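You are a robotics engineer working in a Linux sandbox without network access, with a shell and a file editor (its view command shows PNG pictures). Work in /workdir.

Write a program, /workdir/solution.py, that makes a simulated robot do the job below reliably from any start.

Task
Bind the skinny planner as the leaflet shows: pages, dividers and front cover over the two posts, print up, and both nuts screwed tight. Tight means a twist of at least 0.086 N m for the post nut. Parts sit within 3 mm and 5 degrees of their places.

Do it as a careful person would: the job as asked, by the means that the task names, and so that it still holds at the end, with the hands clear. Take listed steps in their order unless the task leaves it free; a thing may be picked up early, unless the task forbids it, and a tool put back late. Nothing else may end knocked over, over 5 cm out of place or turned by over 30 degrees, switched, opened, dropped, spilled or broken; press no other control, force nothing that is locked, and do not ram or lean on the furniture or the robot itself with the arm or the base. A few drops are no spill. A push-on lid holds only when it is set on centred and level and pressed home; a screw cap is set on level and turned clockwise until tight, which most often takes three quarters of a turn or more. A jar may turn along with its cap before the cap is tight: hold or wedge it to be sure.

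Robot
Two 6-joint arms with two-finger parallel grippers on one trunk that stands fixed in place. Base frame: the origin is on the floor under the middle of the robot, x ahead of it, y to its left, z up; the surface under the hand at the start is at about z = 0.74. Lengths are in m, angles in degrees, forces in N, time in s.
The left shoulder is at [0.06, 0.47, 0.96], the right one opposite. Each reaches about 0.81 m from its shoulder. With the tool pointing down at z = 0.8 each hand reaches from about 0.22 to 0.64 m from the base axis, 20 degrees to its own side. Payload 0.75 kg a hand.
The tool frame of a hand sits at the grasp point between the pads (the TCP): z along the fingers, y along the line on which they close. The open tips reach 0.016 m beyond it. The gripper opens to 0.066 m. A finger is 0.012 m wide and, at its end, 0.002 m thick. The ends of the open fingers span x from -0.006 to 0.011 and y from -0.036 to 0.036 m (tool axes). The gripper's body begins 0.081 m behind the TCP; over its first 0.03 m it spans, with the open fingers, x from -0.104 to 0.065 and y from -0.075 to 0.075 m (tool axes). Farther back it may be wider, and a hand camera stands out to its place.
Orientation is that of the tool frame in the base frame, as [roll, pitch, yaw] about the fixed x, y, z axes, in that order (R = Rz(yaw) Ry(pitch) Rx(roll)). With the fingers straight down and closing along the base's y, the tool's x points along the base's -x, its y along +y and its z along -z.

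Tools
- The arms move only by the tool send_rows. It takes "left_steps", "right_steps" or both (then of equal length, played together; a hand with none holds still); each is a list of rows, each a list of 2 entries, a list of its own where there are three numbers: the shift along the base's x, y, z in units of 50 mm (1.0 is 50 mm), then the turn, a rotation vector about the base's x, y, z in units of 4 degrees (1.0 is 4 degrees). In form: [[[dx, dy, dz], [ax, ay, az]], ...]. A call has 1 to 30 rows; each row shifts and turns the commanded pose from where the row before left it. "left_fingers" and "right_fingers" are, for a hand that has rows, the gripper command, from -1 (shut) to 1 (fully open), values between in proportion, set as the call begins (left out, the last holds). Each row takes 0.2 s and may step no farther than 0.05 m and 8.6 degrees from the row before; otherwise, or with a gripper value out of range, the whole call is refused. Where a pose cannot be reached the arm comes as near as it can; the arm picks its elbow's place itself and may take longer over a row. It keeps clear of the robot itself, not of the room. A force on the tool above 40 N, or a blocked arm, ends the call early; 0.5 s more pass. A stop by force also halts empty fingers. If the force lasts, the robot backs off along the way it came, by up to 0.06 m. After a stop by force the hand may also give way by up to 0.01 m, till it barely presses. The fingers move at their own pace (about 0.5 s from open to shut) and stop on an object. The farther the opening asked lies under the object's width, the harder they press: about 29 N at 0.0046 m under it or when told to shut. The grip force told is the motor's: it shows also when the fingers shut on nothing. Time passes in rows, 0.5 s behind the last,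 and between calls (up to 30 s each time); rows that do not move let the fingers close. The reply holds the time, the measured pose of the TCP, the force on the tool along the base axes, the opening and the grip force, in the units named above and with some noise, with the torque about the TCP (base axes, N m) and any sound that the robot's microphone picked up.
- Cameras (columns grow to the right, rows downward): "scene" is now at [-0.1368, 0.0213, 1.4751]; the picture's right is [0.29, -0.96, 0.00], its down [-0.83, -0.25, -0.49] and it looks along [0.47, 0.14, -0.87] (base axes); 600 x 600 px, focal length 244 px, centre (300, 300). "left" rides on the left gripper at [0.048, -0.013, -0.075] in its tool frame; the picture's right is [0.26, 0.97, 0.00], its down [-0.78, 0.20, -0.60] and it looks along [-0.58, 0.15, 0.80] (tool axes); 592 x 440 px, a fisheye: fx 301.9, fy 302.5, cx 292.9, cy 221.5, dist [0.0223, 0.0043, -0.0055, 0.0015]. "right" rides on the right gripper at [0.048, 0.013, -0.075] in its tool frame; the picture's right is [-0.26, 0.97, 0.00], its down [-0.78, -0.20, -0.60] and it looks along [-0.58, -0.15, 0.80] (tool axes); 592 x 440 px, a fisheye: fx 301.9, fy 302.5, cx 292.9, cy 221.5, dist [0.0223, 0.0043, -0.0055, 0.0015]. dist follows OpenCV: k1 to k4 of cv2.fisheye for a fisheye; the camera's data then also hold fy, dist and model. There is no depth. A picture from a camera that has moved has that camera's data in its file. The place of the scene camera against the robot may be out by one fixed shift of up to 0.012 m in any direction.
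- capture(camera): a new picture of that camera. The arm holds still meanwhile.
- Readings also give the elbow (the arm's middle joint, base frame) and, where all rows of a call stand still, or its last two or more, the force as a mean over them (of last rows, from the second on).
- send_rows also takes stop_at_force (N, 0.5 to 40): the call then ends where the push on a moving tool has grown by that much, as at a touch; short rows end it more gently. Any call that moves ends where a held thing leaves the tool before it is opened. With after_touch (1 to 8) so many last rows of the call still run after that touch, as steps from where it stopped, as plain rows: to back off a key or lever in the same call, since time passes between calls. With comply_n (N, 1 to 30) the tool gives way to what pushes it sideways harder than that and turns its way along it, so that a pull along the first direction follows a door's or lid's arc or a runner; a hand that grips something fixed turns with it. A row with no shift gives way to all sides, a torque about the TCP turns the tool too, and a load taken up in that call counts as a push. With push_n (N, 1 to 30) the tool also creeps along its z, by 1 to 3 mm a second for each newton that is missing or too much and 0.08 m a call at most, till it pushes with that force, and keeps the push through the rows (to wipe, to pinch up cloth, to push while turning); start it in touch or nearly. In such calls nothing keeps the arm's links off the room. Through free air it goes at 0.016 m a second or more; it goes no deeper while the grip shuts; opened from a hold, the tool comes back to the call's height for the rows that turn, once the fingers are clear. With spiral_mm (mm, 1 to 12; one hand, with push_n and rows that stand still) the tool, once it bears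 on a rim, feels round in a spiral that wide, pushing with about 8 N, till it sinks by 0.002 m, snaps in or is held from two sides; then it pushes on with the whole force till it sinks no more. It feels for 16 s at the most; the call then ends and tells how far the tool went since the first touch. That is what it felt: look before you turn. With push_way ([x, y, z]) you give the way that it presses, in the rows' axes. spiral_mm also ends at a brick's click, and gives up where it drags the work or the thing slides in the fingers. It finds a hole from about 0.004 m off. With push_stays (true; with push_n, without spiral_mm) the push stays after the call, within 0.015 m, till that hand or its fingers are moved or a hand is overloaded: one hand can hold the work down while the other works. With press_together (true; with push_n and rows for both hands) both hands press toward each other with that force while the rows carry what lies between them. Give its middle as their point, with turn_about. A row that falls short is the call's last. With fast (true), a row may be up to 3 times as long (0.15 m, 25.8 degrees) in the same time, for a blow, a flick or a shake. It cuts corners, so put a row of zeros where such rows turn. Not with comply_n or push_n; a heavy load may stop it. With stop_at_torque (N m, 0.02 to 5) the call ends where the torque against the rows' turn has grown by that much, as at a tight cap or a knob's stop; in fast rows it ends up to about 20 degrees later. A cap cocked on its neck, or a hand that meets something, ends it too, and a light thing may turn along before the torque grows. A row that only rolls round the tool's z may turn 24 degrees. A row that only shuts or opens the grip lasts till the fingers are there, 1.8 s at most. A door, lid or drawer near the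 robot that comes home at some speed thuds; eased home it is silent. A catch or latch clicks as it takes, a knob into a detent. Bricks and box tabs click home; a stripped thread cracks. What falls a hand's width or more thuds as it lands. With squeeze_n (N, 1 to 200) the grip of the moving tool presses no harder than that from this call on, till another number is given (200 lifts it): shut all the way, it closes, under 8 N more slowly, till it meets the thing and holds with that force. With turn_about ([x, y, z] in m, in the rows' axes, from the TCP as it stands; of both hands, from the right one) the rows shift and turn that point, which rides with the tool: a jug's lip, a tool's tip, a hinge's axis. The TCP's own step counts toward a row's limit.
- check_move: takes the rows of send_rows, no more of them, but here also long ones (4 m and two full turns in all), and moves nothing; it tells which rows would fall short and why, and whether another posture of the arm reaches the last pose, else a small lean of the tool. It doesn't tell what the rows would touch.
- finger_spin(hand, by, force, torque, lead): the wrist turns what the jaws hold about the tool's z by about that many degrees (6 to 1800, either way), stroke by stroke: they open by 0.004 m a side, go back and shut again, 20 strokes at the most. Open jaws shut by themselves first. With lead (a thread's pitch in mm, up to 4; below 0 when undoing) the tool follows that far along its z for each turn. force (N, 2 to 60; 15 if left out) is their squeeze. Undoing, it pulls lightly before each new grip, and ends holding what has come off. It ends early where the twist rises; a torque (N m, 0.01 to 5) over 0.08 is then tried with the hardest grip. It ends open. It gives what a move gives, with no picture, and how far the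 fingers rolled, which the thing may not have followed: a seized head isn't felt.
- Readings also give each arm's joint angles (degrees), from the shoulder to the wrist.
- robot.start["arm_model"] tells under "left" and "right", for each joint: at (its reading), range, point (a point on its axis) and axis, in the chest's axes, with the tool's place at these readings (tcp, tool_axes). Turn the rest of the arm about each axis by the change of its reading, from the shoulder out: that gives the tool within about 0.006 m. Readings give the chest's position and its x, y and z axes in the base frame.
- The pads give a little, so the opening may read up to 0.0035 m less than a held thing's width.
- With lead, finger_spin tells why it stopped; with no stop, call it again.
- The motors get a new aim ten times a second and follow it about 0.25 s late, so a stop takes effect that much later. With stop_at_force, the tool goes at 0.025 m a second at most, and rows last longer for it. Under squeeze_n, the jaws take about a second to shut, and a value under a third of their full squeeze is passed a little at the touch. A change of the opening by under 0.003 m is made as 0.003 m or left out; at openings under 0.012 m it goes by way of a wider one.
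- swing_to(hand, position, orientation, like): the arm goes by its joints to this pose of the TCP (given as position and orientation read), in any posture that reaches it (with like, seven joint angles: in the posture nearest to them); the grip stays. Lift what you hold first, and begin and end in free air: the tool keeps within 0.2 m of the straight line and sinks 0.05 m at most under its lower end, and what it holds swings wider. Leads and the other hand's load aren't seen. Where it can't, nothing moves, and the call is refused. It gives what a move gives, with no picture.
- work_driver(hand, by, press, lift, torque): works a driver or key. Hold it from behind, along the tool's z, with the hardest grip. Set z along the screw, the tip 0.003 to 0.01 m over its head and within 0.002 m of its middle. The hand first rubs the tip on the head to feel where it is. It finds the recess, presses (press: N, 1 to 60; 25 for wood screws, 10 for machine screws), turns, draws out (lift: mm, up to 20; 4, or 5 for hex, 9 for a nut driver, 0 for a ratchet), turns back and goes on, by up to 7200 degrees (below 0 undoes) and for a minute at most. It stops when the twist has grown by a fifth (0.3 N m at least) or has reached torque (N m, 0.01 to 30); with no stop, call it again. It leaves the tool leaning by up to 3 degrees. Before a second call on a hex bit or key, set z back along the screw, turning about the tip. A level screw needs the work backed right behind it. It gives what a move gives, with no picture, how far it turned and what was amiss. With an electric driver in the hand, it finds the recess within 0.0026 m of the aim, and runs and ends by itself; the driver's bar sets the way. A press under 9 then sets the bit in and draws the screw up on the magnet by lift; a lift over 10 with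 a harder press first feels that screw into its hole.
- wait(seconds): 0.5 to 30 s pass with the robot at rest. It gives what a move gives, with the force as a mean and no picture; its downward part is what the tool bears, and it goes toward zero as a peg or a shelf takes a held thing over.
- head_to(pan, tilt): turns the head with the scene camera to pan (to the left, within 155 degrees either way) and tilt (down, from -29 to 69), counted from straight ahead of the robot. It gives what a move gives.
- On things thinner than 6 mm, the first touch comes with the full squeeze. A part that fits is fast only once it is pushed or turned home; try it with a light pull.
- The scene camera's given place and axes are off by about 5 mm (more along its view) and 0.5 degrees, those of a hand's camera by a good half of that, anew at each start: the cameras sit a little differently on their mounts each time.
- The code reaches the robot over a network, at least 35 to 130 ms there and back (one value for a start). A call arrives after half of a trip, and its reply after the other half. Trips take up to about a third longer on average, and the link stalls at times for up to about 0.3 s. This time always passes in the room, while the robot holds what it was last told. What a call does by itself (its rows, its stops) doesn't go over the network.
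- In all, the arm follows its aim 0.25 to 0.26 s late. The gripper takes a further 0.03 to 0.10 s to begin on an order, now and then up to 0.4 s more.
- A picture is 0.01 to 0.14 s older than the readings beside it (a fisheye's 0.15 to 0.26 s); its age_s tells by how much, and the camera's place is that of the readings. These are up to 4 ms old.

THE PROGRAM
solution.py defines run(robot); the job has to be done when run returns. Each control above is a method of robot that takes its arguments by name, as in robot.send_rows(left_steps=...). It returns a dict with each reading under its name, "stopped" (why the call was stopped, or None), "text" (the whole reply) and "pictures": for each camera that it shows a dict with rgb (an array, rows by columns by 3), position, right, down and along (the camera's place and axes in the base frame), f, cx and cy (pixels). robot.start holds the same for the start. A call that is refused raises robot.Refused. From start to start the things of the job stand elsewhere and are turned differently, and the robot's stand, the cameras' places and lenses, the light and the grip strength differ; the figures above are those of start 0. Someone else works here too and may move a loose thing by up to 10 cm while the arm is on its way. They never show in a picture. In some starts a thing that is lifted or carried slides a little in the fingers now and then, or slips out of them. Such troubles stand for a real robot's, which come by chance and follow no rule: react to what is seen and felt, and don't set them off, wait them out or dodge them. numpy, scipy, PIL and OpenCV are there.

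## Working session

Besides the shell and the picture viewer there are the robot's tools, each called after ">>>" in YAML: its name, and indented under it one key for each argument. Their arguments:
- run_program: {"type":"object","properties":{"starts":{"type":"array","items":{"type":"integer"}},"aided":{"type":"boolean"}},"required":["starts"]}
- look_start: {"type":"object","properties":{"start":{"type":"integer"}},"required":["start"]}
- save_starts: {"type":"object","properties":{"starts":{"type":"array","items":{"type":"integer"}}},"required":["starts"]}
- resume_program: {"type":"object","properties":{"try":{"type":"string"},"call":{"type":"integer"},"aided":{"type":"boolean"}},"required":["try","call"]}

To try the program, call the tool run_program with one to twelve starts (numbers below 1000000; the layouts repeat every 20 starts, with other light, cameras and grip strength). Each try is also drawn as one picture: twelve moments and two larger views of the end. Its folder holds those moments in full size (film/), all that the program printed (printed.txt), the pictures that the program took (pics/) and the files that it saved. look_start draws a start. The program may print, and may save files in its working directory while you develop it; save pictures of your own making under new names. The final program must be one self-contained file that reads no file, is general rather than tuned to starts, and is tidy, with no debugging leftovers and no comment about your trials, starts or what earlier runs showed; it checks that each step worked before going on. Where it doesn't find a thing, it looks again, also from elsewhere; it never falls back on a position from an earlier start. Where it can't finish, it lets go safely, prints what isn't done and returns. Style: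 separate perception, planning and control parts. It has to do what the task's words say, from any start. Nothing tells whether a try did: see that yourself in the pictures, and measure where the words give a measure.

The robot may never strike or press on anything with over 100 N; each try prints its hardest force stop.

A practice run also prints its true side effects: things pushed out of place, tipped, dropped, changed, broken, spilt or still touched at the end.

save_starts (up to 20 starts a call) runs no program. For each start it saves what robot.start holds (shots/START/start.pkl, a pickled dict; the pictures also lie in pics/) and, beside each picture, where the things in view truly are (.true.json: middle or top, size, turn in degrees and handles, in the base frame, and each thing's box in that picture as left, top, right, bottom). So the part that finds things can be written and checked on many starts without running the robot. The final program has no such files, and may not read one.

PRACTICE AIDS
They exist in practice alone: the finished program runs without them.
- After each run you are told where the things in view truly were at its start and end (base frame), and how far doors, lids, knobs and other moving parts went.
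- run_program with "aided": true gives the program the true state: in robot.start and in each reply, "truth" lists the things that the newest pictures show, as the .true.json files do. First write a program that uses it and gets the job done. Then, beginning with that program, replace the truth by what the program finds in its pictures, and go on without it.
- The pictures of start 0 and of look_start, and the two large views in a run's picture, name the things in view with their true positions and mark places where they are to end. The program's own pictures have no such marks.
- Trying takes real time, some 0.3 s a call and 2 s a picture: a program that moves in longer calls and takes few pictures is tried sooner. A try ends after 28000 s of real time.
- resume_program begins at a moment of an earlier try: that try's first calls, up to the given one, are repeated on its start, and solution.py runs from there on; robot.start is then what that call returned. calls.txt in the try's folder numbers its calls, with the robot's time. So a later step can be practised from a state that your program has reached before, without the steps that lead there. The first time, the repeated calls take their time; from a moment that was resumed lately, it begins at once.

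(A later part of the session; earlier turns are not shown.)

```bash
cd /workdir && wc -l src/*.py && cat src/a_head.py && cat src/j_task.py
```

```text
  116 src/a_head.py
  181 src/b_edges.py
  128 src/c_fit.py
  105 src/d_find.py
  241 src/e_sight.py
  172 src/f_model.py
  310 src/g_plan.py
  207 src/h_arm.py
  150 src/i_find.py
  442 src/j_task.py
 2052 total
"""Binds the skinny planner: six sheets over the two posts of the back cover, then two nuts.

Lengths are in metres and angles in radians unless a name or comment says otherwise.
A pose is a 4 x 4 matrix. A sheet's frame lies in the middle of its printed face, with x
towards its heading, y towards its holes and z out of the print.
"""
from dataclasses import dataclass, field, replace
from functools import cached_property
from itertools import product

import cv2
import numpy as np
from scipy.optimize import linprog
from scipy.spatial.transform import Rotation

MM = 1e-3
DEG = np.pi / 180


# ======================================================================================
# Geometry
# ======================================================================================

def pose(rotation=np.eye(3), position=(0, 0, 0)):
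    matrix = np.eye(4)
    matrix[:3, :3] = rotation
    matrix[:3, 3] = position
    return matrix


def turn(vector):
    return Rotation.from_rotvec(vector).as_matrix()


def shift(x=0.0, y=0.0, z=0.0):
    return pose(position=(x, y, z))


def flat_pose(x, y, z, yaw):
    return pose(turn([0, 0, yaw]), (x, y, z))


def tipped(about_x=0.0, about_y=0.0):
    return pose(turn([about_x, about_y, 0]))


ENDS = (np.eye(4), flat_pose(0, 0, 0, np.pi))


def at_height(matrix, z):
    return shift(z=z - matrix[2, 3]) @ matrix


def inverse(matrix):
    return pose(matrix[:3, :3].T, -matrix[:3, :3].T @ matrix[:3, 3])


def carry(matrix, points):
    return np.asarray(points) @ matrix[:3, :3].T + matrix[:3, 3]


def nudge(vector):
    """The pose for a small shift and turn, given as six numbers."""
    return pose(turn(vector[3:6]), vector[:3])


def as_vector(matrix):
    return np.r_[matrix[:3, 3], Rotation.from_matrix(matrix[:3, :3]).as_rotvec()]


def difference(to, start):
    """Shift and turn from one pose to another, in the axes that both are given in."""
    return as_vector(pose(to[:3, :3] @ start[:3, :3].T, to[:3, 3] - start[:3, 3]))


def nearest_rotation(matrix):
    u, _, vt = np.linalg.svd(matrix)
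    return u @ vt


def yaw_of(matrix):
    return np.arctan2(matrix[1, 0], matrix[0, 0])


def tilt_of(matrix):
    return np.arccos(np.clip(matrix[2, 2], -1, 1))


def levelled(matrix, z=None):
    return flat_pose(matrix[0, 3], matrix[1, 3], matrix[2, 3] if z is None else z, yaw_of(matrix))


def is_near(one, other, distance, angle=np.pi):
    step = difference(one, other)
    return np.linalg.norm(step[:3]) < distance and np.linalg.norm(step[3:]) <= angle


def apart(one, other):
    """The distance between two poses as seen from above."""
    return np.linalg.norm((one - other)[:2, 3])


def wrapped(angle):
    return (angle + np.pi) % (2 * np.pi) - np.pi


def unit(vectors):
    return vectors / np.maximum(np.linalg.norm(vectors, axis=-1, keepdims=True), 1e-12)


def jacobian(function, at, steps):
    value = function(at)
    columns = [(function(at + step) - value) / size for step, size in zip(np.diag(steps), steps)]
    return value, np.array(columns).T


# ======================================================================================
# Control: the job
# ======================================================================================

@dataclass
class Load:
    """A part in the hand, with the tool's pose in its frame and the place that it came from."""
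    part: Part
    grip: np.ndarray
    origin: np.ndarray


class Binder(Crew):
    """Does the job step by step. Each step checks its result and raises Setback if it's amiss."""
    ATTEMPTS = 8
    SHEET_SQUEEZE, FULL_SQUEEZE = 15, 200
    PLANNER_VIEWS = [shift(-25 * MM, -85 * MM), shift(-10 * MM, 70 * MM)]

    def __init__(self, robot):
        super().__init__(robot)
        self.builder = None
        self.load = None
        self.home = None
        self.is_planner_lost = False
        self.wedged_post = None
        self.nuts_tight = set()

    # ---- Taking and putting down

    def is_allowed(self, part, leg):
        """Whether the robot would let the arms go through a leg and the one after it."""
        if leg.onward is not None and not self.is_allowed(part, leg.onward):
            return False
        start, end = (spot @ grip_at(part, leg.hold, full_depth(part)) for spot in (leg.start, leg.end))
        return self.use(leg.arm).accepts(lifted(start), start, lifted(start), lifted(end), end)

    def choose_leg(self, part, place, goal, visited):
        arms = [arm for arm in self.arms if arm.model.landmarks]
        legs = plan_route(self.bench, self.builder, arms, part, place, goal, visited)
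        return next((leg for leg in legs if self.is_allowed(part, leg)), None)

    def approach(self, part, goal, visited):
        """Brings a hand above the part, ready for the next leg of its way; gives that leg and the picture."""
        for place in self.whereabouts(part):
            for is_measured in (False, True, True, True):
                leg = self.choose_leg(part, place, goal, visited)
                if leg is None:
                    place = None if is_measured else self.inspect(part, place)
                else:
                    leg.arm.travel(leg.start @ grip_at(part, leg.hold, full_depth(part)))
                    picture = leg.arm.look()
                    place = self.measure(picture, part, leg.start)
                    if place is not None and is_near(place, leg.start, 10 * MM, 5 * DEG):
                        leg.start = place
                        return leg, picture
                if place is None:
                    break
        raise Setback(f"the {part.name} can't be found or reached")

    def pick(self, part, leg):
        """Takes the part. Where the ground leaves little room, the fingertips come down on it."""
        arm, place = self.arm, leg.start
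        depth = free_depth(self.bench, part, place, leg.hold)
        grip, deeper = (grip_at(part, leg.hold, depth + more) for more in (0, 2 * MM))
        touches = depth < 4 * MM and self.bench.bears(place @ deeper, opening_for(part))
        grip = deeper if touches else grip
        goal = place @ grip
        self.load = Load(part, grip, place)
        arm.grip(opening_for(part))
        arm.move(place @ shift(z=14 * MM) @ grip, pace=8 * MM)
        if part is NUT or (depth < 4 * MM and not touches):
            arm.settle(arm.angles_for(goal), lambda: is_near(arm.tool, goal, 1.3 * MM))
        else:
            arm.move(goal, pace=3 * MM, rest=1, trust=0.0)
        if not is_near(arm.tool, goal, 5 * MM):
            raise Setback(f"the fingers didn't get down round the {part.name}")
        grip[[0, 2], 3] = (inverse(place) @ arm.tool)[[0, 2], 3]
        arm.grip(0, squeeze_n=self.FULL_SQUEEZE if part is NUT else self.SHEET_SQUEEZE)
        if not arm.holds(part):
            raise Setback(f"the fingers didn't close on the {part.name}")
        arm.rise()

    def look_with_load(self):
        """Measures how the load sits in the fingers, and gives the picture with the load masked."""
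        arm, load = self.arm, self.load
        picture = arm.look()
        fit = sight_held(picture, load.part, arm.tool @ inverse(load.grip)) if arm.holds(load.part) else None
        if fit is None:
            raise Setback(f"the {load.part.name} isn't in the fingers as it was taken")
        load.grip = inverse(fit.place) @ arm.tool
        hide_part(picture, load.part, fit.place)
        return picture

    def let_go(self):
        self.arm.grip(self.arm.opening + 20 * MM)
        self.load = None
        self.arm.rise()
        self.arm.grip(FULL_OPENING)

    def lower_and_let_go(self, place, gap):
        """Lets the load go `gap` above its place, or higher where the fingertips need the room."""
        part, goal = self.load.part, place @ self.load.grip
        rise = max(gap, 0.5 * MM - self.bench.headroom(goal, part))
        self.arm.move(shift(z=rise) @ goal, pace=3 * MM, rest=2, trust=0.0)
        self.bench.places[part].insert(0, place)
        self.let_go()

    def put_down(self, place):
        self.arm.move(shift(z=14 * MM) @ place @ self.load.grip, pace=8 * MM)
        self.lower_and_let_go(place, 1 * MM)

    def fetch(self, part, goal):
        """Gets the part into the builder's hand, by way of a relay where it's out of that arm's reach.

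        Tells whether it did; it doesn't for a sheet that turns out to be on the posts already.
        """
        visited = []
        for _ in range(4):
            leg, picture = self.approach(part, goal, visited)
            if part is not NUT and self.note_if_bound(picture, part, leg.start):
                return False
            self.pick(part, leg)
            if leg.onward is None:
                return True
            visited.append(leg.start)
            self.arm.travel(leg.end @ self.load.grip)
            self.look_with_load()
            self.put_down(leg.end)
        raise Setback(f"the {part.name} doesn't get nearer to the planner")

    def recover(self):
        """Frees the hand: a part that it still holds goes back, a lost one is expected under it."""
        arm, load, bench = self.arm, self.load, self.bench
        if load is not None:
            below = bench.landing(load.part, arm.tool @ inverse(load.grip))
            if arm.holds(load.part):
                spots = [bench.resting_pose(load.part, load.origin), *bench.relay_spots(load.part)]
                spots = (spot for spot in spots if spot is not None and strain(arm.model, spot @ load.grip) < np.inf)
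                spot = next(spots, below)
                arm.travel(spot @ load.grip)
                return self.put_down(spot)
            self.lost_at[load.part] = below
        if arm is not None and (load is not None or arm.opening < FULL_OPENING - 3 * MM):
            self.let_go()

    # ---- The planner

    def sight_planner(self, picture):
        """Measures the planner anew, and tells whether the picture shows it about where it was."""
        bench, known = self.bench, self.bench.planner
        fit = sight_stack(picture, bench.top, known)
        self.is_planner_lost = fit is None
        if fit is not None:
            bench.planner = levelled(self.learn_from(picture, fit, bench.stack_z))
        return fit is not None and is_near(bench.planner, known, 12 * MM, 6 * DEG)

    def find_planner_if_lost(self):
        if self.is_planner_lost:
            self.is_planner_lost = False
            self.bench.planner = self.find(self.bench.top)

    def post_frame(self, picture, posts, must_see):
        """The planner's frame at the height of the posts' ends, with these posts where the picture shows them.

        Where it doesn't show them, they are taken to be in the middle of their holes, unless they must be seen.
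        """
        frame = shift(z=POST_TOP_Z - self.bench.stack_z) @ self.bench.planner
        fit = sight_posts(picture, frame, posts)
        return levelled(fit.place) if fit.support > 0.5 else None if must_see else frame

    def choose_slide(self, goals):
        arm = self.use(self.builder)
        for slide in plan_slides(self.bench, arm.model, goals)[:12]:
            tools = [place @ slide.grip for place in slide.way]
            if arm.accepts(lifted(tools[0]), *tools):
                return slide
        raise Setback("there's no way to slide the planner")

    def slide_planner(self, goals):
        """Takes the planner by its sides and slides it to the best of the goals."""
        arm, bench = self.use(self.builder), self.bench
        for _ in range(3):
            slide = self.choose_slide(goals)
            arm.travel(bench.planner @ slide.grip)
            if self.sight_planner(arm.look()):
                break
        else:
            raise Setback("the planner isn't where it was")
        arm.move(shift(z=14 * MM) @ bench.planner @ slide.grip, pace=8 * MM)
        arm.move(bench.planner @ slide.grip, pace=3 * MM, rest=1, trust=0.0)
        arm.grip(0, squeeze_n=self.SHEET_SQUEEZE)
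        if not arm.holds(bench.top):
            raise Setback("the fingers didn't close on the planner")
        grip = slide.grip.copy()
        grip[[0, 2], 3] = (inverse(bench.planner) @ arm.tool)[[0, 2], 3]
        try:
            arm.drag([at_height(place, bench.planner[2, 3] + 1 * MM) @ grip for place in slide.way[1:]])
        finally:
            bench.planner = levelled(arm.tool @ inverse(grip), bench.stack_z)
        self.let_go()
        if not self.sight_planner(arm.look()) or not is_near(bench.planner, slide.way[-1], 12 * MM, 6 * DEG):
            raise Setback("the planner didn't get to where it was slid")

    # ---- The sheets

    def note_if_bound(self, picture, part, place):
        """Tells whether the sheet lies flat on the others with both posts in its holes, and notes it."""
        seat = at_height(self.bench.planner, self.bench.stack_z + part.thickness)
        rise = (place - seat)[2, 3]
        if not is_near(place, seat, 20 * MM, 20 * DEG) or abs(rise) > 2 * MM or tilt_of(place) > 3 * DEG:
            return False
        if sight_posts(picture, levelled(place, POST_TOP_Z + rise), POSTS).support < 0.3:
            return False
        self.bench.bind(part, place)
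        return True

    def thread_sheet(self):
        """Brings the held sheet's holes over the posts and lets it down onto the planner."""
        arm, load, bench = self.arm, self.load, self.bench
        holes, blind_looks = POSTS - [0, 0, load.part.thickness], 0
        for _ in range(7):
            tool = at_height(bench.planner, POST_TOP_Z + load.part.thickness) @ load.grip
            views = [tool @ view for view in self.PLANNER_VIEWS if strain(arm.model, tool @ view) < np.inf] or [tool]
            arm.travel(views[blind_looks % len(views)])
            picture = self.look_with_load()
            if abs(load.grip[2, 1]) > np.sin(4 * DEG):
                raise Setback(f"the {load.part.name} sits askew between the fingers")
            frame = self.post_frame(picture, POSTS, blind_looks < 2) if self.sight_planner(picture) else None
            if frame is None:
                blind_looks += 1
                continue
            above = frame @ shift(z=load.part.thickness)
            arm.set_on(shift(z=-2 * MM) @ above @ load.grip, carry(inverse(load.grip), holes))
            self.look_with_load()
            depths = frame[2, 3] - carry(arm.tool @ inverse(load.grip), holes)[:, 2]
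            if depths.mean() > 3.2 * MM and depths.min() > 1.8 * MM:
                seat = at_height(above, bench.planner[2, 3] + load.part.thickness)
                return self.lower_and_let_go(seat, 2.5 * MM)
        raise Setback(f"the {load.part.name} didn't go onto the posts")

    def bind_sheet(self, part):
        bench = self.bench
        self.find_planner_if_lost()
        if not self.fetch(part, at_height(bench.planner, POST_TOP_Z + part.thickness)):
            return
        self.thread_sheet()
        picture = self.arm.look()
        place = self.measure(picture, part, bench.places[part][0])
        if place is None or not self.note_if_bound(picture, part, place):
            raise Setback(f"the {part.name} doesn't lie flat on the planner")

    # ---- The nuts

    def check_wedge(self, post):
        if not self.bench.is_wedged(post):
            raise Setback("the planner has left its place by the tray")

    def wedge_planner(self, post):
        """Slides the planner to a tray that keeps it from turning along with this post's nut."""
        bench, model = self.bench, self.builder.model
        self.home = bench.planner if self.home is None else self.home
        goal = self.choose_slide(wedges(bench, model, post, bench.trays)).way[-1]
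        tray = self.sight_tray(self.builder, min(bench.trays, key=lambda tray: apart(tray, goal)))
        self.slide_planner(wedges(bench, model, post, [tray]))
        self.wedged_post = post

    def view_of_post(self, post, tool, attempt):
        """A pose above the tool's from which the camera sees a post and most of the planner."""
        centre = self.bench.planner[:2, 3] * 0.4 + self.bench.posts()[post][:2, 3] * 0.6
        above = pose(tool[:3, :3], [*centre, TRAVEL_Z + (10 + 15 * (attempt % 2)) * MM])
        return above @ shift(x=-25 * MM)

    def set_nut(self, post):
        """Sets the held nut on a post, down to the start of the thread."""
        arm, load, bench = self.arm, self.load, self.bench
        for attempt in range(7):
            goal = nut_goal(arm.model, bench.posts()[post]) @ load.grip
            arm.travel(self.view_of_post(post, goal, attempt))
            picture = self.look_with_load()
            frame = self.post_frame(picture, POSTS[[post]], attempt < 2) if self.sight_planner(picture) else None
            if frame is None:
                continue
            self.check_wedge(post)
            aside = flat_pose(0, 0, 0, attempt * 120 * DEG) @ shift(0.6 * MM * (attempt > 1))
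            end = frame @ shift(*POSTS[post]) @ aside
            goal = at_height(nut_goal(arm.model, end), end[2, 3] + NUT.thickness - 2 * MM) @ load.grip
            arm.set_on(goal, carry(inverse(load.grip), [[0, 0, -NUT.thickness]]))
            if (arm.tool - goal)[2, 3] > -1 * MM:
                arm.wiggle()
            if (arm.tool - goal)[2, 3] < -0.2 * MM:
                self.load, bench.thread_left[post] = None, THREAD_ANGLE
                return
        raise Setback("the nut didn't go onto its post")

    def nut_place(self, post):
        """Where the nut is on its post, going by the thread that is left."""
        gap = THREAD_LENGTH * max(self.bench.thread_left[post], 0) / THREAD_ANGLE
        return at_height(nut_goal(self.builder.model, self.bench.posts()[post]), NUT_SEAT_Z + gap)

    def has_nut(self, post):
        """Looks whether the nut that was set on a post is there."""
        arm = self.use(self.builder)
        for attempt in range(4):
            arm.travel(self.view_of_post(post, self.nut_place(post) @ DOWN, attempt))
            picture = arm.look()
            if self.sight_planner(picture) and shows_nut(picture, self.nut_place(post)):
                return True
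        if self.is_planner_lost:
            raise Setback("the planner isn't where it was")
        del self.bench.thread_left[post]
        return False

    def reach_for_nut(self, post):
        """Brings the open fingers down round a nut that is on its post."""
        arm, tool = self.arm, self.nut_place(post) @ grip_at(NUT, np.eye(4), 5 * MM)
        arm.grip(opening_for(NUT))
        arm.move(lifted(tool), shift(z=14 * MM) @ tool, pace=8 * MM)
        arm.run_up(arm.angles_for(tool), 0.6)
        arm.relax()

    def face_nut(self, post, stroke):
        """Sees to it that the open fingers reach far down the nut and have it well between their pads."""
        arm, bench = self.arm, self.bench
        for _ in range(4):
            picture = arm.look()
            fit = sight_round_post(picture, bench.top, bench.planner, POSTS[post])
            if fit is None or not shows_nut(picture, at_height(fit.place @ shift(*POSTS[post]), self.nut_place(post)[2, 3])):
                raise Setback("the nut isn't between the fingers")
            bench.planner = levelled(fit.place, bench.stack_z)
            self.check_wedge(post)
            nut = at_height(sight_nut_face(picture, self.nut_place(post)), NUT_SEAT_Z + fit.place[2, 3] - bench.stack_z)
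            tool = nut @ grip_at(NUT, shift(stroke.offset), stroke.depth)
            if (np.abs(inverse(tool) @ arm.tool)[:3, 3] < stroke.leeway).all():
                return
            arm.settle(arm.angles_for(tool), lambda: is_near(arm.tool, tool, 1.1 * MM))
            arm.relax()

    def turn_nut(self, post, stroke):
        """One clockwise stroke with the nut; tells whether the twist has ended it."""
        arm, push = self.arm, self.arm.pressing(stroke.press)
        if stroke.bears_on_cover:
            arm.grip(NUT.width + 4 * MM)
            arm.move(shift(z=stroke.depth - NUT.thickness - 1 * MM) @ arm.tool, pace=1.5 * MM, trust=0.0)
            arm.send([arm.aim + push] * 3)
        arm.grip(0, squeeze_n=self.FULL_SQUEEZE)
        if not arm.holds(NUT):
            raise Setback("the fingers didn't close on the nut on its post")
        if stroke.press and not stroke.bears_on_cover:
            arm.send([arm.aim + push] * 3)
        start, count = arm.angles[5], int(np.ceil(stroke.angle / stroke.step))
        aims = [arm.aim - Arm.WRIST * stroke.angle * min(row / count, 1) for row in range(1, count + 3)]
        is_stopped = not arm.send(aims, stop_at_torque=stroke.torque)
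        self.bench.thread_left[post] -= start - arm.angles[5]
        if is_stopped and "torque" not in str(arm.reply["stopped"]):
            raise Setback(f"the turning of the nut was cut short ({arm.reply['stopped']})")
        if stroke.press and not is_stopped:
            arm.send([arm.aim - push])
        if stroke.bears_on_cover:
            arm.grip(NUT.width + 4 * MM)
            arm.move(shift(z=3 * MM) @ arm.tool, rest=2, trust=0.0)
        arm.grip(opening_for(NUT))
        arm.send([arm.aim + Arm.WRIST * (start - arm.angles[5])] * 3)
        return is_stopped

    def regrip_and_turn(self, post, stroke):
        self.face_nut(post, stroke)
        return self.turn_nut(post, stroke)

    def screw_down(self, post):
        """Runs the nut down its thread, then tightens it with ever shorter strokes and more twist."""
        left = self.bench.thread_left
        while left[post] > 150 * DEG:
            if self.regrip_and_turn(post, replace(RUN_DOWN, angle=min(RUN_DOWN.angle, left[post] - 60 * DEG))):
                break
        for stroke, count in TIGHTENING:
            if not any(self.regrip_and_turn(post, stroke) for _ in range(count)):
                raise Setback("the nut turns on without getting tight")

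    def fit_nut(self, post):
        bench = self.bench
        self.find_planner_if_lost()
        if self.wedged_post != post or not bench.is_wedged(post):
            self.wedge_planner(post)
        if post in bench.thread_left and self.has_nut(post):
            self.check_wedge(post)
            self.reach_for_nut(post)
        else:
            self.fetch(NUT, nut_goal(self.builder.model, bench.posts()[post]))
            self.set_nut(post)
            self.turn_nut(post, CATCH_THREAD)
        self.screw_down(post)
        self.let_go()
        if not self.has_nut(post):
            raise Setback("the nut isn't on its post")
        self.nuts_tight.add(post)

    # ---- The whole job

    def meet_planner(self):
        """Finds the back cover. The arm next to it will build the planner."""
        self.bench.planner = self.calibrate(BACK_COVER)
        self.builder = self.arm

    def meet_sheet(self, part):
        """Finds a sheet that hasn't been seen yet, and what lies round it."""
        if not self.bench.places[part]:
            self.bench.places[part] = [self.calibrate(part)]
            self.survey(self.bench.places[part][0])

    def slide_home(self):
        self.find_planner_if_lost()
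        self.slide_planner([(0, self.home)])

    def persist(self, attempts, step, *arguments):
        """Tries a step till it works, and tells whether it did."""
        for _ in range(attempts):
            try:
                self.recover()
                step(*arguments)
                return True
            except (Setback, self.robot.Refused) as setback:
                print(f"Setback: {setback}.")
        return False

    def work(self):
        steps = [(self.meet_planner,)]
        steps += [(step, part) for step in (self.meet_sheet, self.bind_sheet) for part in LEAFLET_ORDER]
        steps += [(self.fit_nut, post) for post in range(len(POSTS))]
        if all(self.persist(self.ATTEMPTS, *step) for step in steps):
            self.persist(2, self.slide_home)
        self.persist(self.ATTEMPTS, self.park)

    def undone(self):
        sheets = [f"the {part.name} not bound" for part in LEAFLET_ORDER if part not in self.bench.bound]
        return sheets + [f"nut {post + 1} not tight" for post in range(len(POSTS)) if post not in self.nuts_tight]


def run(robot):
    binder = Binder(robot)
    binder.work()
    undone = binder.undone()
    print("Not done: " + ", ".join(undone) + "." if undone else "The planner is bound and both nuts are tight.")
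```

```bash
cd /workdir && cat src/h_arm.py
```

```text
# ======================================================================================
# Control: one arm
# ======================================================================================

class Setback(Exception):
    """A step didn't work out as planned."""


def take_picture(robot, camera, gains=1.0):
    return Picture(robot.capture(camera=camera)["pictures"][camera], gains)


class Arm:
    """Moves one hand to true poses and takes pictures with its camera.

    A joint trails its aim by its friction, so each aim leads the wanted angle by that much.
    """
    FRICTION = np.array([0.3, 0.8, 0.55, 0.3, 0.35, 0.45]) * DEG
    RUN_UP = np.array([1.5, 1.5, 1.5, 1.5, -1.5, 1.5]) * DEG
    STIFFNESS = np.array([200.0, 200, 200, 40, 40, 40])
    SHOULDER, WRIST = np.eye(6)[[1, 5]]

    def __init__(self, robot, hand):
        self.robot, self.hand = robot, hand
        start = robot.start
        chest = pose(nearest_rotation(np.array(start["chest axes"]).T), start["chest position"])
        self.chain = Chain(start["arm_model"][hand], chest)
        self.read(start)
        self.aim = solve_angles(self.chain.forward, pose(DOWN[:3, :3], start[hand + "_position"]), self.angles)[0]
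        self.grip(FULL_OPENING)
        self.bias = self.aim - self.angles
        picture = take_picture(robot, hand)
        self.gains = white_balance(picture)
        self.told_mount = inverse(self.chain.forward(self.angles)[0]) @ picture.pose
        self.model = ArmModel(self.chain, self.told_mount)
        self.mounts = []

    @property
    def tool(self):
        return self.model.tool(self.angles)

    def read(self, reply):
        reading = pose(Rotation.from_euler("xyz", reply[self.hand + "_orientation"], degrees=True).as_matrix(),
                       reply[self.hand + "_position"])
        joints = np.radians(reply[self.hand + "_joint angles"])[self.chain.real]
        self.angles = solve_angles(self.chain.forward, reading, joints)[0]
        self.opening = reply[self.hand + "_grip_width"]
        self.reply = reply

    def holds(self, part):
        return abs(self.opening - part.width + 1 * MM) < 3 * MM

    def look(self, learn_mount=False):
        """A picture taken at rest, with the camera's true pose and the fingers masked."""
        for _ in range(4):
            picture = take_picture(self.robot, self.hand, self.gains)
            reading = picture.pose @ inverse(self.told_mount)
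            at_rest = is_near(reading, self.chain.forward(self.angles)[0], 0.35 * MM)
            self.angles = solve_angles(self.chain.forward, reading, self.angles)[0]
            if at_rest:
                break
        mount = fit_mount(picture, reading, self.opening) if learn_mount else None
        if mount is not None:
            self.mounts.append(mount[:3, 3])
            self.model.mount = pose(self.told_mount[:3, :3], np.median(self.mounts, 0))
        picture.pose = self.model.camera(self.angles)
        hide_fingers(picture, self.model.camera_in_tool(), self.opening)
        return picture

    def rows(self, aims):
        poses = [self.chain.forward(aim)[0] for aim in [self.aim, *aims]]
        steps = [difference(to, start) for start, to in zip(poses, poses[1:])]
        rows = [[(step[:3] / (50 * MM)).tolist(), (step[3:] / (4 * DEG)).tolist()] for step in steps]
        return {self.hand + "_steps": rows}

    def short_steps(self, aims):
        """The aims, with more between them where a row would go too far. A mere roll may go farther."""
        steps = []
        for start, to in zip([self.aim, *aims], aims):
            if np.allclose(to[:5], start[:5], 0, 1e-7):
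                rows = abs(to[5] - start[5]) / (23 * DEG)
            else:
                step = difference(self.chain.forward(to)[0], self.chain.forward(start)[0])
                rows = max(np.linalg.norm(step[:3]) / (45 * MM), np.linalg.norm(step[3:]) / (7.5 * DEG))
            steps += list(np.linspace(start, to, int(rows) + 2)[1:])
        return steps

    def send(self, aims, **options):
        """Plays the joint aims, one to a row; tells whether they ran to their end."""
        aims = self.short_steps(aims)
        for first in range(0, len(aims), 30):
            batch = aims[first:first + 30]
            self.read(self.robot.send_rows(**self.rows(batch), **options))
            self.aim = batch[-1]
            if self.reply["stopped"] or "commanded pose is now" in self.reply["text"]:
                self.aim, self.bias = self.angles.copy(), np.zeros(6)
                return False
        return True

    def follow(self, path, rest=0, trust=1.0):
        """Takes the joints along a path. `trust` is how far the aim is then corrected by the readings."""
        lead = np.clip(self.aim - self.bias - self.angles, -self.FRICTION, self.FRICTION)
        aims = []
        for start, to in zip([self.angles, *path], path):
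            lead = np.clip(lead + 4 * (to - start), -self.FRICTION, self.FRICTION)
            aims.append(to + lead + self.bias)
        if not self.send(aims + aims[-1:] * rest):
            raise Setback(f"the {self.hand} arm fell short ({self.reply['stopped'] or 'out of reach'})")
        self.bias = self.bias + trust * (path[-1] - self.angles)

    def angles_for(self, goal):
        angles = self.model.reach(goal)
        if angles is None:
            raise Setback(f"the {self.hand} arm can't reach {np.round(goal[:3, 3], 3)}")
        return angles

    def move(self, *goals, pace=30 * MM, rest=0, trust=1.0):
        """Goes in straight lines through the goals, by at most `pace` a row."""
        path = [self.angles]
        for goal in goals:
            path += straight_path(self.model, path[-1], self.angles_for(goal), pace)
        self.follow(path[1:], rest, trust)

    def drag(self, goals):
        """Goes slowly through the goals against friction, and makes up for what is missing at the last."""
        for goal in goals[:-1]:
            self.move(goal, pace=10 * MM, rest=2, trust=0.3)
        for _ in range(4):
            self.move(goals[-1], pace=5 * MM, rest=2, trust=0.6)
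            if is_near(self.tool, goals[-1], 2.5 * MM):
                break

    def accepts(self, *goals):
        """Whether the robot would let the hand go through the goals."""
        path = [self.angles]
        for goal in goals:
            line = straight_path(self.model, path[-1], self.angles_for(goal), 50 * MM)
            path += line[::-(len(line) // (30 // len(goals)) + 1)][::-1]
        reply = self.robot.check_move(**self.rows([angles + self.bias for angles in path[1:]]))
        return "every row is in reach" in reply["text"]

    def rise(self, rest=0):
        """Goes straight up to the height for travelling."""
        if lifted(self.tool)[2, 3] > self.tool[2, 3] + 8 * MM:
            above = solve_angles(self.model.forward, lifted(self.tool), self.angles)[0]
            self.follow(straight_path(self.model, self.angles, above, 10 * MM), rest)

    def travel(self, tool):
        """Goes to the pose above the given one and comes to rest there."""
        self.rise()
        self.move(lifted(tool), rest=3)

    def run_up(self, angles, trust):
        """Comes to the angles from above with all joints moving, which lands them most alike."""
        shares = (1, 1, 0.5, 0.25, 0.12, 0.05, 0)
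        self.follow([angles - share * self.RUN_UP for share in shares], 3, trust)

    def settle(self, angles, is_there):
        """Runs up to the angles till the hand is there, or till it seems to rest on something."""
        bias = self.bias
        for trust in [0.6] + [0.4] * 11:
            self.run_up(angles, trust)
            if self.model.levers(angles) @ (self.bias - bias) < -6 * MM:
                self.bias = bias
                return
            if is_there():
                return

    def set_on(self, goal, points):
        """Brings points of the load (in the tool frame) through where the goal has them, to 3 mm deeper.

        The last stretch is made by the shoulder alone, so that no other joint can slip.
        """
        angles = self.angles_for(goal)
        upward = self.SHOULDER / self.model.forward(angles)[1][2, 1]

        def height():
            return (self.tool - goal)[2, 3]

        def is_there():
            arrival = self.model.tool(self.angles - height() * upward)
            misses = np.linalg.norm((carry(arrival, points) - carry(goal, points))[:, :2], axis=1)
            return misses.max() < 0.5 * MM and height() > 2.7 * MM

        self.move(shift(z=22 * MM) @ goal)
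        self.run_up(angles + 9 * MM * upward, 1.0)
        self.settle(angles + 5 * MM * upward, is_there)
        way = (height() + 3 * MM) * upward
        self.follow([self.angles - share * way for share in np.linspace(0.2, 1, 5)], 2, 0.0)

    def relax(self):
        """Takes the lead out of the aim, so that no joint is left on the verge of slipping."""
        self.send([self.angles + self.bias])

    def wiggle(self):
        """Rolls the wrist to and fro, so that a load that is pressed on a chamfer slips down it."""
        self.send([self.aim + roll * DEG * self.WRIST for roll in (-20, -40, -40, -20, 0, 20, 30, 20, 0, 0, 0)])

    def pressing(self, force):
        """What to add to the aim so that the soft joints press the tool down with a force."""
        return -force * self.chain.forward(self.angles)[1][2] / self.STIFFNESS

    def fingers(self, opening):
        return {self.hand + "_fingers": float(np.clip(2 * opening / FULL_OPENING - 1, -1, 1))}

    def grip(self, opening, **options):
        self.send([self.aim] * 3, **self.fingers(opening), **options)
```

```bash
cd /workdir && cat src/g_plan.py
```

```text
# ======================================================================================
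# Planning: what lies where, and the ways to move it
# ======================================================================================

class Bench:
    """What is known to be on the table: loose parts, trays, and the planner, by its top sheet's pose."""

    def __init__(self):
        self.places = {part: [] for part in [*LEAFLET_ORDER, NUT]}
        self.trays = []
        self.planner = None
        self.bound = [BACK_COVER]
        self.thread_left = {}

    @property
    def top(self):
        return self.bound[-1]

    @property
    def stack_z(self):
        return TABLE_Z + sum(part.thickness for part in self.bound)

    def usual_height(self, part):
        if part is self.top:
            return self.stack_z
        return (TRAY_FLOOR_Z if part is NUT else RAIL_Z) + part.thickness

    def bind(self, part, place):
        self.bound.append(part)
        self.places[part] = []
        self.planner = levelled(place, self.stack_z)

    def note_tray(self, tray):
        self.trays = [other for other in self.trays if apart(other, tray) > 0.2] + [tray]

    def posts(self):
        return [at_height(self.planner @ shift(*post), POST_TOP_Z) for post in POSTS]

    def is_at_post(self, nut):
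        """Whether what looks like a loose nut is more likely a post, or the nut on it."""
        return any(apart(nut, end) < (25 if post in self.thread_left else 10) * MM
                   for post, end in enumerate(self.posts()))

    def is_on_sheet(self, points):
        """Whether any of the points lies over a loose sheet."""
        return any((np.abs(carry(inverse(sheet), points)[:, :2]) < [70 * MM, 32 * MM]).all(1).any()
                   for part in LEAFLET_ORDER for sheet in self.places[part])

    def solids(self):
        """Everything on the table as boxes: the pose of the top face, its length and its width."""
        for tray, (x, y, length, width, z) in product(self.trays, TRAY_BOXES):
            yield at_height(tray @ shift(x * MM, y * MM), z), length * MM, width * MM
        for part, places in self.places.items():
            for place in places:
                yield place, part.length, part.width
        yield self.planner, self.top.length, self.top.width
        for post in self.posts():
            yield post, 2 * HOLE_RADIUS, 2 * HOLE_RADIUS

    def ground(self, points, margin=0.0):
        """The height of the highest thing within `margin` of each point."""
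        heights = np.full(len(points), TABLE_Z)
        for face, length, width in self.solids():
            tops = face[2, 3] - (points[:, :2] - face[:2, 3]) @ face[:2, 2] / face[2, 2]
            local = (np.c_[points[:, :2], tops] - face[:3, 3]) @ face[:3, :2]
            inside = (np.abs(local) < np.array([length, width]) / 2 + margin).all(1)
            heights[inside] = np.maximum(heights, tops)[inside]
        return heights

    def headroom(self, tool, part):
        """How far the fingertips stay above the ground while they close on a part or leave it."""
        tips = [carry(tool, finger_ends(opening)) for opening in np.linspace(part.width, opening_for(part), 3)]
        return (np.tile(tips[0][:, 2], 3) - self.ground(np.vstack(tips), 3 * MM)).min()

    def bears(self, tool, opening):
        """Whether the ground would stop the fingertips before the tool got there."""
        tips = carry(tool, finger_ends(opening))
        return (tips[:, 2] < self.ground(tips)).any()

    def landing(self, part, place):
        """A level pose on the highest thing under the part."""
        points = NUT.underside(place) if part is NUT else carry(place, part.footprint)
        return levelled(place, self.ground(points).max() + part.thickness)

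    def resting_pose(self, part, place):
        """How the part would lie if it were put down there; None where it wouldn't lie still and clear."""
        place = levelled(place)
        points = NUT.underside(place) if part is NUT else carry(place, part.footprint)
        for others, clearance in ((self.places[NUT], 25 * MM), ([self.planner], 80 * MM)):
            if any(np.linalg.norm(points[:, :2] - other[:2, 3], axis=1).min() < clearance for other in others):
                return None
        if self.is_on_sheet(points[np.abs(carry(inverse(place), points)[:, 0]) < 8 * MM]):
            return None
        heights = self.ground(points)
        if part is NUT:
            is_flat = self.ground(points, 13 * MM).max() - heights.min() < 1 * MM
            return at_height(place, heights.max() + NUT.thickness) if is_flat else None
        terms = np.c_[np.ones(len(points)), part.footprint[:, :2]]
        planes = np.array([linprog([1, x * MM, y * MM], -terms, -heights, bounds=(None, None)).x
                           for x, y in ((8, 0), (-8, 8), (-8, -8))])
        z, slope_x, slope_y = planes.mean(0)
        if np.ptp(terms @ planes.T, axis=1).max() > 1.5 * MM or np.hypot(slope_x, slope_y) > 0.22:
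            return None
        return at_height(place, z) @ tipped(slope_y, -slope_x) @ shift(z=part.thickness)

    def relay_spots(self, part):
        """Places where a part can wait for its next grip: a nut between the arms, a sheet at the trays."""
        if part is NUT:
            spots = [shift(x * MM, y * MM) for x, y in product(range(245, 400, 30), range(-120, 121, 30))]
            spots.sort(key=lambda spot: np.hypot(spot[0, 3], abs(spot[1, 3]) + 0.55))
        else:
            along = [(-72, 74), (-72, 86), (-110, 175), (-70, 175), (-30, 175)]
            across = [(-90, 100), (-90, 114), (15, 43), (-185, 100)]
            spots = [flat_pose(x * MM, side * y * MM, 0, yaw) for places, yaw in ((along, 0), (across, np.pi / 2))
                     for (x, y), side in product(places, (1, -1))]
            spots = [tray @ spot @ end for tray, spot, end in product(self.trays, TRAY_SLOTS + spots, ENDS)]
        spots = [self.resting_pose(part, spot) for spot in spots]
        return [spot for spot in spots if spot is not None][:12 if part is NUT else None]

    def is_wedged(self, post):
        """Whether a tray's side would stop the planner from turning along with this post's nut."""
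        corner = self.planner @ ENDS[post] @ shift(self.top.length / 2, -self.top.width / 2)
        corners = [inverse(tray @ side @ shift(y=TRAY_SIDE)) @ corner for tray, side in product(self.trays, ENDS)]
        return any(abs(corner[0, 3]) < 120 * MM and -8 * MM < corner[1, 3] < 20 * MM
                   and -35 * DEG < yaw_of(corner) < 4 * DEG for corner in corners)

    def turning_point(self, place):
        """The point nearest to a place at which the planner can be turned without meeting anything."""
        point = np.minimum(place[:3, 3], [FARTHEST_SLIDE_X - 70 * MM, np.inf, np.inf])
        for tray in self.trays:
            x, y, z = carry(inverse(tray), point)
            point = carry(tray, [x, np.sign(y) * max(abs(y), TRAY_SIDE + 90 * MM), z])
        return point


TRAVEL_Z = 0.816
NEAREST_FINGER_X, NEAREST_POST_X, FARTHEST_SLIDE_X = 0.212, 0.28, 0.49
WEDGE_GAP, WEDGE_ANGLE = 5 * MM, 8 * DEG
LEANS = np.arange(-30, 31, 7.5) * DEG
RELAY_COST = 2.5


def lifted(tool):
    """The pose above, at which the hand and its load pass over everything."""
    return at_height(tool, max(tool[2, 3], TRAVEL_Z + 40 * MM * np.sin(tilt_of(tool @ DOWN))))


def opening_for(part):
    return min(part.width + 36 * MM, FULL_OPENING)


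def full_depth(part):
    """How far the fingertips should reach below a part's top."""
    return (8 if part in (NUT, LEAFLET_ORDER[-1]) else 10) * MM


def grip_at(part, hold, depth):
    """The tool's pose in the part's frame."""
    middle = part.thickness / 2
    return shift(z=-middle) @ hold @ shift(z=TIP_DEPTH + middle - depth) @ DOWN


def free_depth(bench, part, place, hold):
    """The depth of grip that the ground round the part leaves room for."""
    headroom = bench.headroom(place @ grip_at(part, hold, full_depth(part)), part)
    return full_depth(part) + min(0, headroom - 0.5 * MM)


def holds(part, leans):
    """The ways to hold a part, each with its cost: upright and by the middle is best."""
    slides, ends = ([1.5], [np.eye(4)]) if part is NUT else ((0, -20, 20, -36, 36), ENDS)
    return [(abs(lean) / (10 * DEG) + abs(slide) / 10, shift(slide * MM) @ end @ tipped(0, lean))
            for lean, slide, end in product(leans, slides, ends)]


def stances(part, place):
    """The poses that a part at this place may be taken to have: a nut is round."""
    if part is not NUT:
        return [place]
    return [flat_pose(*place[:3, 3], yaw) for yaw in np.arange(0, 360, 30) * DEG]


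def strain(model, tool):
    """How awkward a low pose of the tool and the pose above it are; infinite if they won't do."""
    too_near = carry(tool, finger_ends(FULL_OPENING))[:, 0].min() < NEAREST_FINGER_X
    leans_out = carry(tool, HAND_BODY)[:, 0].max() > tool[0, 3] + 135 * MM
    low = None if too_near or leans_out else model.reach(tool)
    high = None if low is None else model.reach(lifted(tool))
    if high is None or abs(high[5] - low[5]) > np.pi:
        return np.inf
    leeway = min(model.leeway(low), model.leeway(high)) / DEG
    return max(0, 10 / leeway - 1) + 0.1 * abs(low[5]) if leeway > 2 else np.inf


@dataclass
class Leg:
    """One arm's way of taking a part from one place to another."""
    cost: float
    arm: object
    hold: np.ndarray
    start: np.ndarray
    end: np.ndarray
    onward: "Leg" = None


def plan_legs(bench, arm, part, place, ends, leans, enough):
    """The cheapest few ways for an arm to take the part from its place to one of the ends."""
    legs = []
    for cost, hold in sorted(holds(part, leans), key=lambda option: option[0]):
        if len(legs) >= enough and cost > legs[enough - 1].cost:
            break
        grip = grip_at(part, hold, full_depth(part))
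        starts = [(strain(arm.model, start @ grip), start) for start in stances(part, place)]
        starts = [(effort, start) for effort, start in starts if effort < np.inf]
        if not starts:
            continue
        end_effort, end = min(((strain(arm.model, end @ grip), end) for end in ends), key=lambda pair: pair[0])
        for effort, start in starts if end_effort < np.inf else []:
            depth = free_depth(bench, part, start, hold)
            if depth > 0:
                shallowness = (full_depth(part) - depth) / (2 * MM)
                legs.append(Leg(cost + effort + end_effort + shallowness, arm, hold, start, end))
        legs.sort(key=lambda leg: leg.cost)
    return legs[:enough]


def plan_route(bench, builder, arms, part, place, goal, visited):
    """Yields first legs of the part's way to its goal, best first: straight there or by a new relay."""
    def last_legs(start, enough):
        return plan_legs(bench, builder, part, start, [goal], [0] if part is NUT else LEANS, enough)

    legs = last_legs(place, 4)
    yield from (leg for leg in legs if leg.cost < RELAY_COST)
    legs = [leg for leg in legs if leg.cost >= RELAY_COST]
    for spot in bench.relay_spots(part):
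        if all(apart(spot, other) > 30 * MM for other in [place, *visited]):
            for onward, arm in product(last_legs(spot, 1), arms):
                for leg in plan_legs(bench, arm, part, place, stances(part, spot), LEANS, 3 if part is NUT else 1):
                    legs.append(replace(leg, cost=leg.cost + RELAY_COST + onward.cost, onward=onward))
    yield from sorted(legs, key=lambda leg: leg.cost)


def nut_goal(model, post):
    """The nut's pose on top of a post, turned so that the wrist has a whole stroke before it."""
    for yaw in (0, np.pi):
        place = flat_pose(*post[:2, 3], POST_TOP_Z + NUT.thickness, yaw)
        angles = model.reach(place @ DOWN)
        if angles is not None:
            return place @ flat_pose(0, 0, 0, 133 * DEG - angles[5])
    return place


@dataclass
class Stroke:
    """One turn of the wrist with a nut: how far, in what steps, to what twist (N m) and under what press (N).

    The fingers reach `depth` below the top of the seated nut, with its middle `offset` along their pads.
    """
    angle: float
    step: float
    torque: float
    press: float
    depth: float = 8 * MM
    offset: float = 2.5 * MM
    leeway: tuple = (1.8 * MM, 2.5 * MM, 1.2 * MM)
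    bears_on_cover: bool = False


CATCH_THREAD = Stroke(270 * DEG, 22.5 * DEG, 0.06, 10)
RUN_DOWN = Stroke(270 * DEG, 22.5 * DEG, 0.06, 0, 6 * MM, 1 * MM, (2.5 * MM, 3.5 * MM, 2 * MM))
TIGHTENING = [(Stroke(60 * DEG, 5 * DEG, 0.06, 8), 10), (Stroke(30 * DEG, 3 * DEG, 0.09, 8), 8)]


@dataclass
class Slide:
    """A way of sliding the planner over the table: the tool's pose in its frame, and its poses."""
    cost: float
    grip: np.ndarray
    way: list


def wedges(bench, model, post, trays):
    """Poses in which the planner can't turn along with this post's nut, each with its cost.

    The corner that is farthest from the post then swings against the side of a tray.
    """
    found = []
    from_corner = flat_pose(0, 0, 0, -WEDGE_ANGLE) @ shift(-bench.top.length / 2, bench.top.width / 2) @ ENDS[post]
    for tray, side, along in product(trays, ENDS, np.arange(-80, 81, 20) * MM):
        wall = at_height(tray @ side @ shift(along, TRAY_SIDE + WEDGE_GAP), bench.stack_z)
        place = wall @ from_corner
        end = at_height(place @ shift(*POSTS[post]), POST_TOP_Z)
        faces_planner = (inverse(wall) @ bench.planner)[1, 3] > -20 * MM
        if faces_planner and end[0, 3] > NEAREST_POST_X and bench.top.underside(place)[:, 0].max() < FARTHEST_SLIDE_X:
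            found.append((abs(along) / (40 * MM) + 2 * strain(model, nut_goal(model, end) @ DOWN), place))
    return found


def plan_slides(bench, model, goals):
    """The ways to slide the planner to one of the goals, given with their costs; best first."""
    slides, start = [], bench.planner
    for (cost, goal), end in product(goals, ENDS):
        grip, point = grip_at(bench.top, end, 12 * MM), bench.turning_point(goal)
        way = [start, pose(start[:3, :3], point), pose(goal[:3, :3], point), goal]
        cost += np.mean([strain(model, place @ grip) for place in way]) + apart(start, goal) / 0.15
        if cost < np.inf:
            rolls = np.abs(np.diff([model.reach(place @ grip)[5] for place in way]))
            if rolls.max() < np.pi:
                slides.append(Slide(cost + 0.4 * rolls.sum(), grip, way))
    return sorted(slides, key=lambda slide: slide.cost)
```

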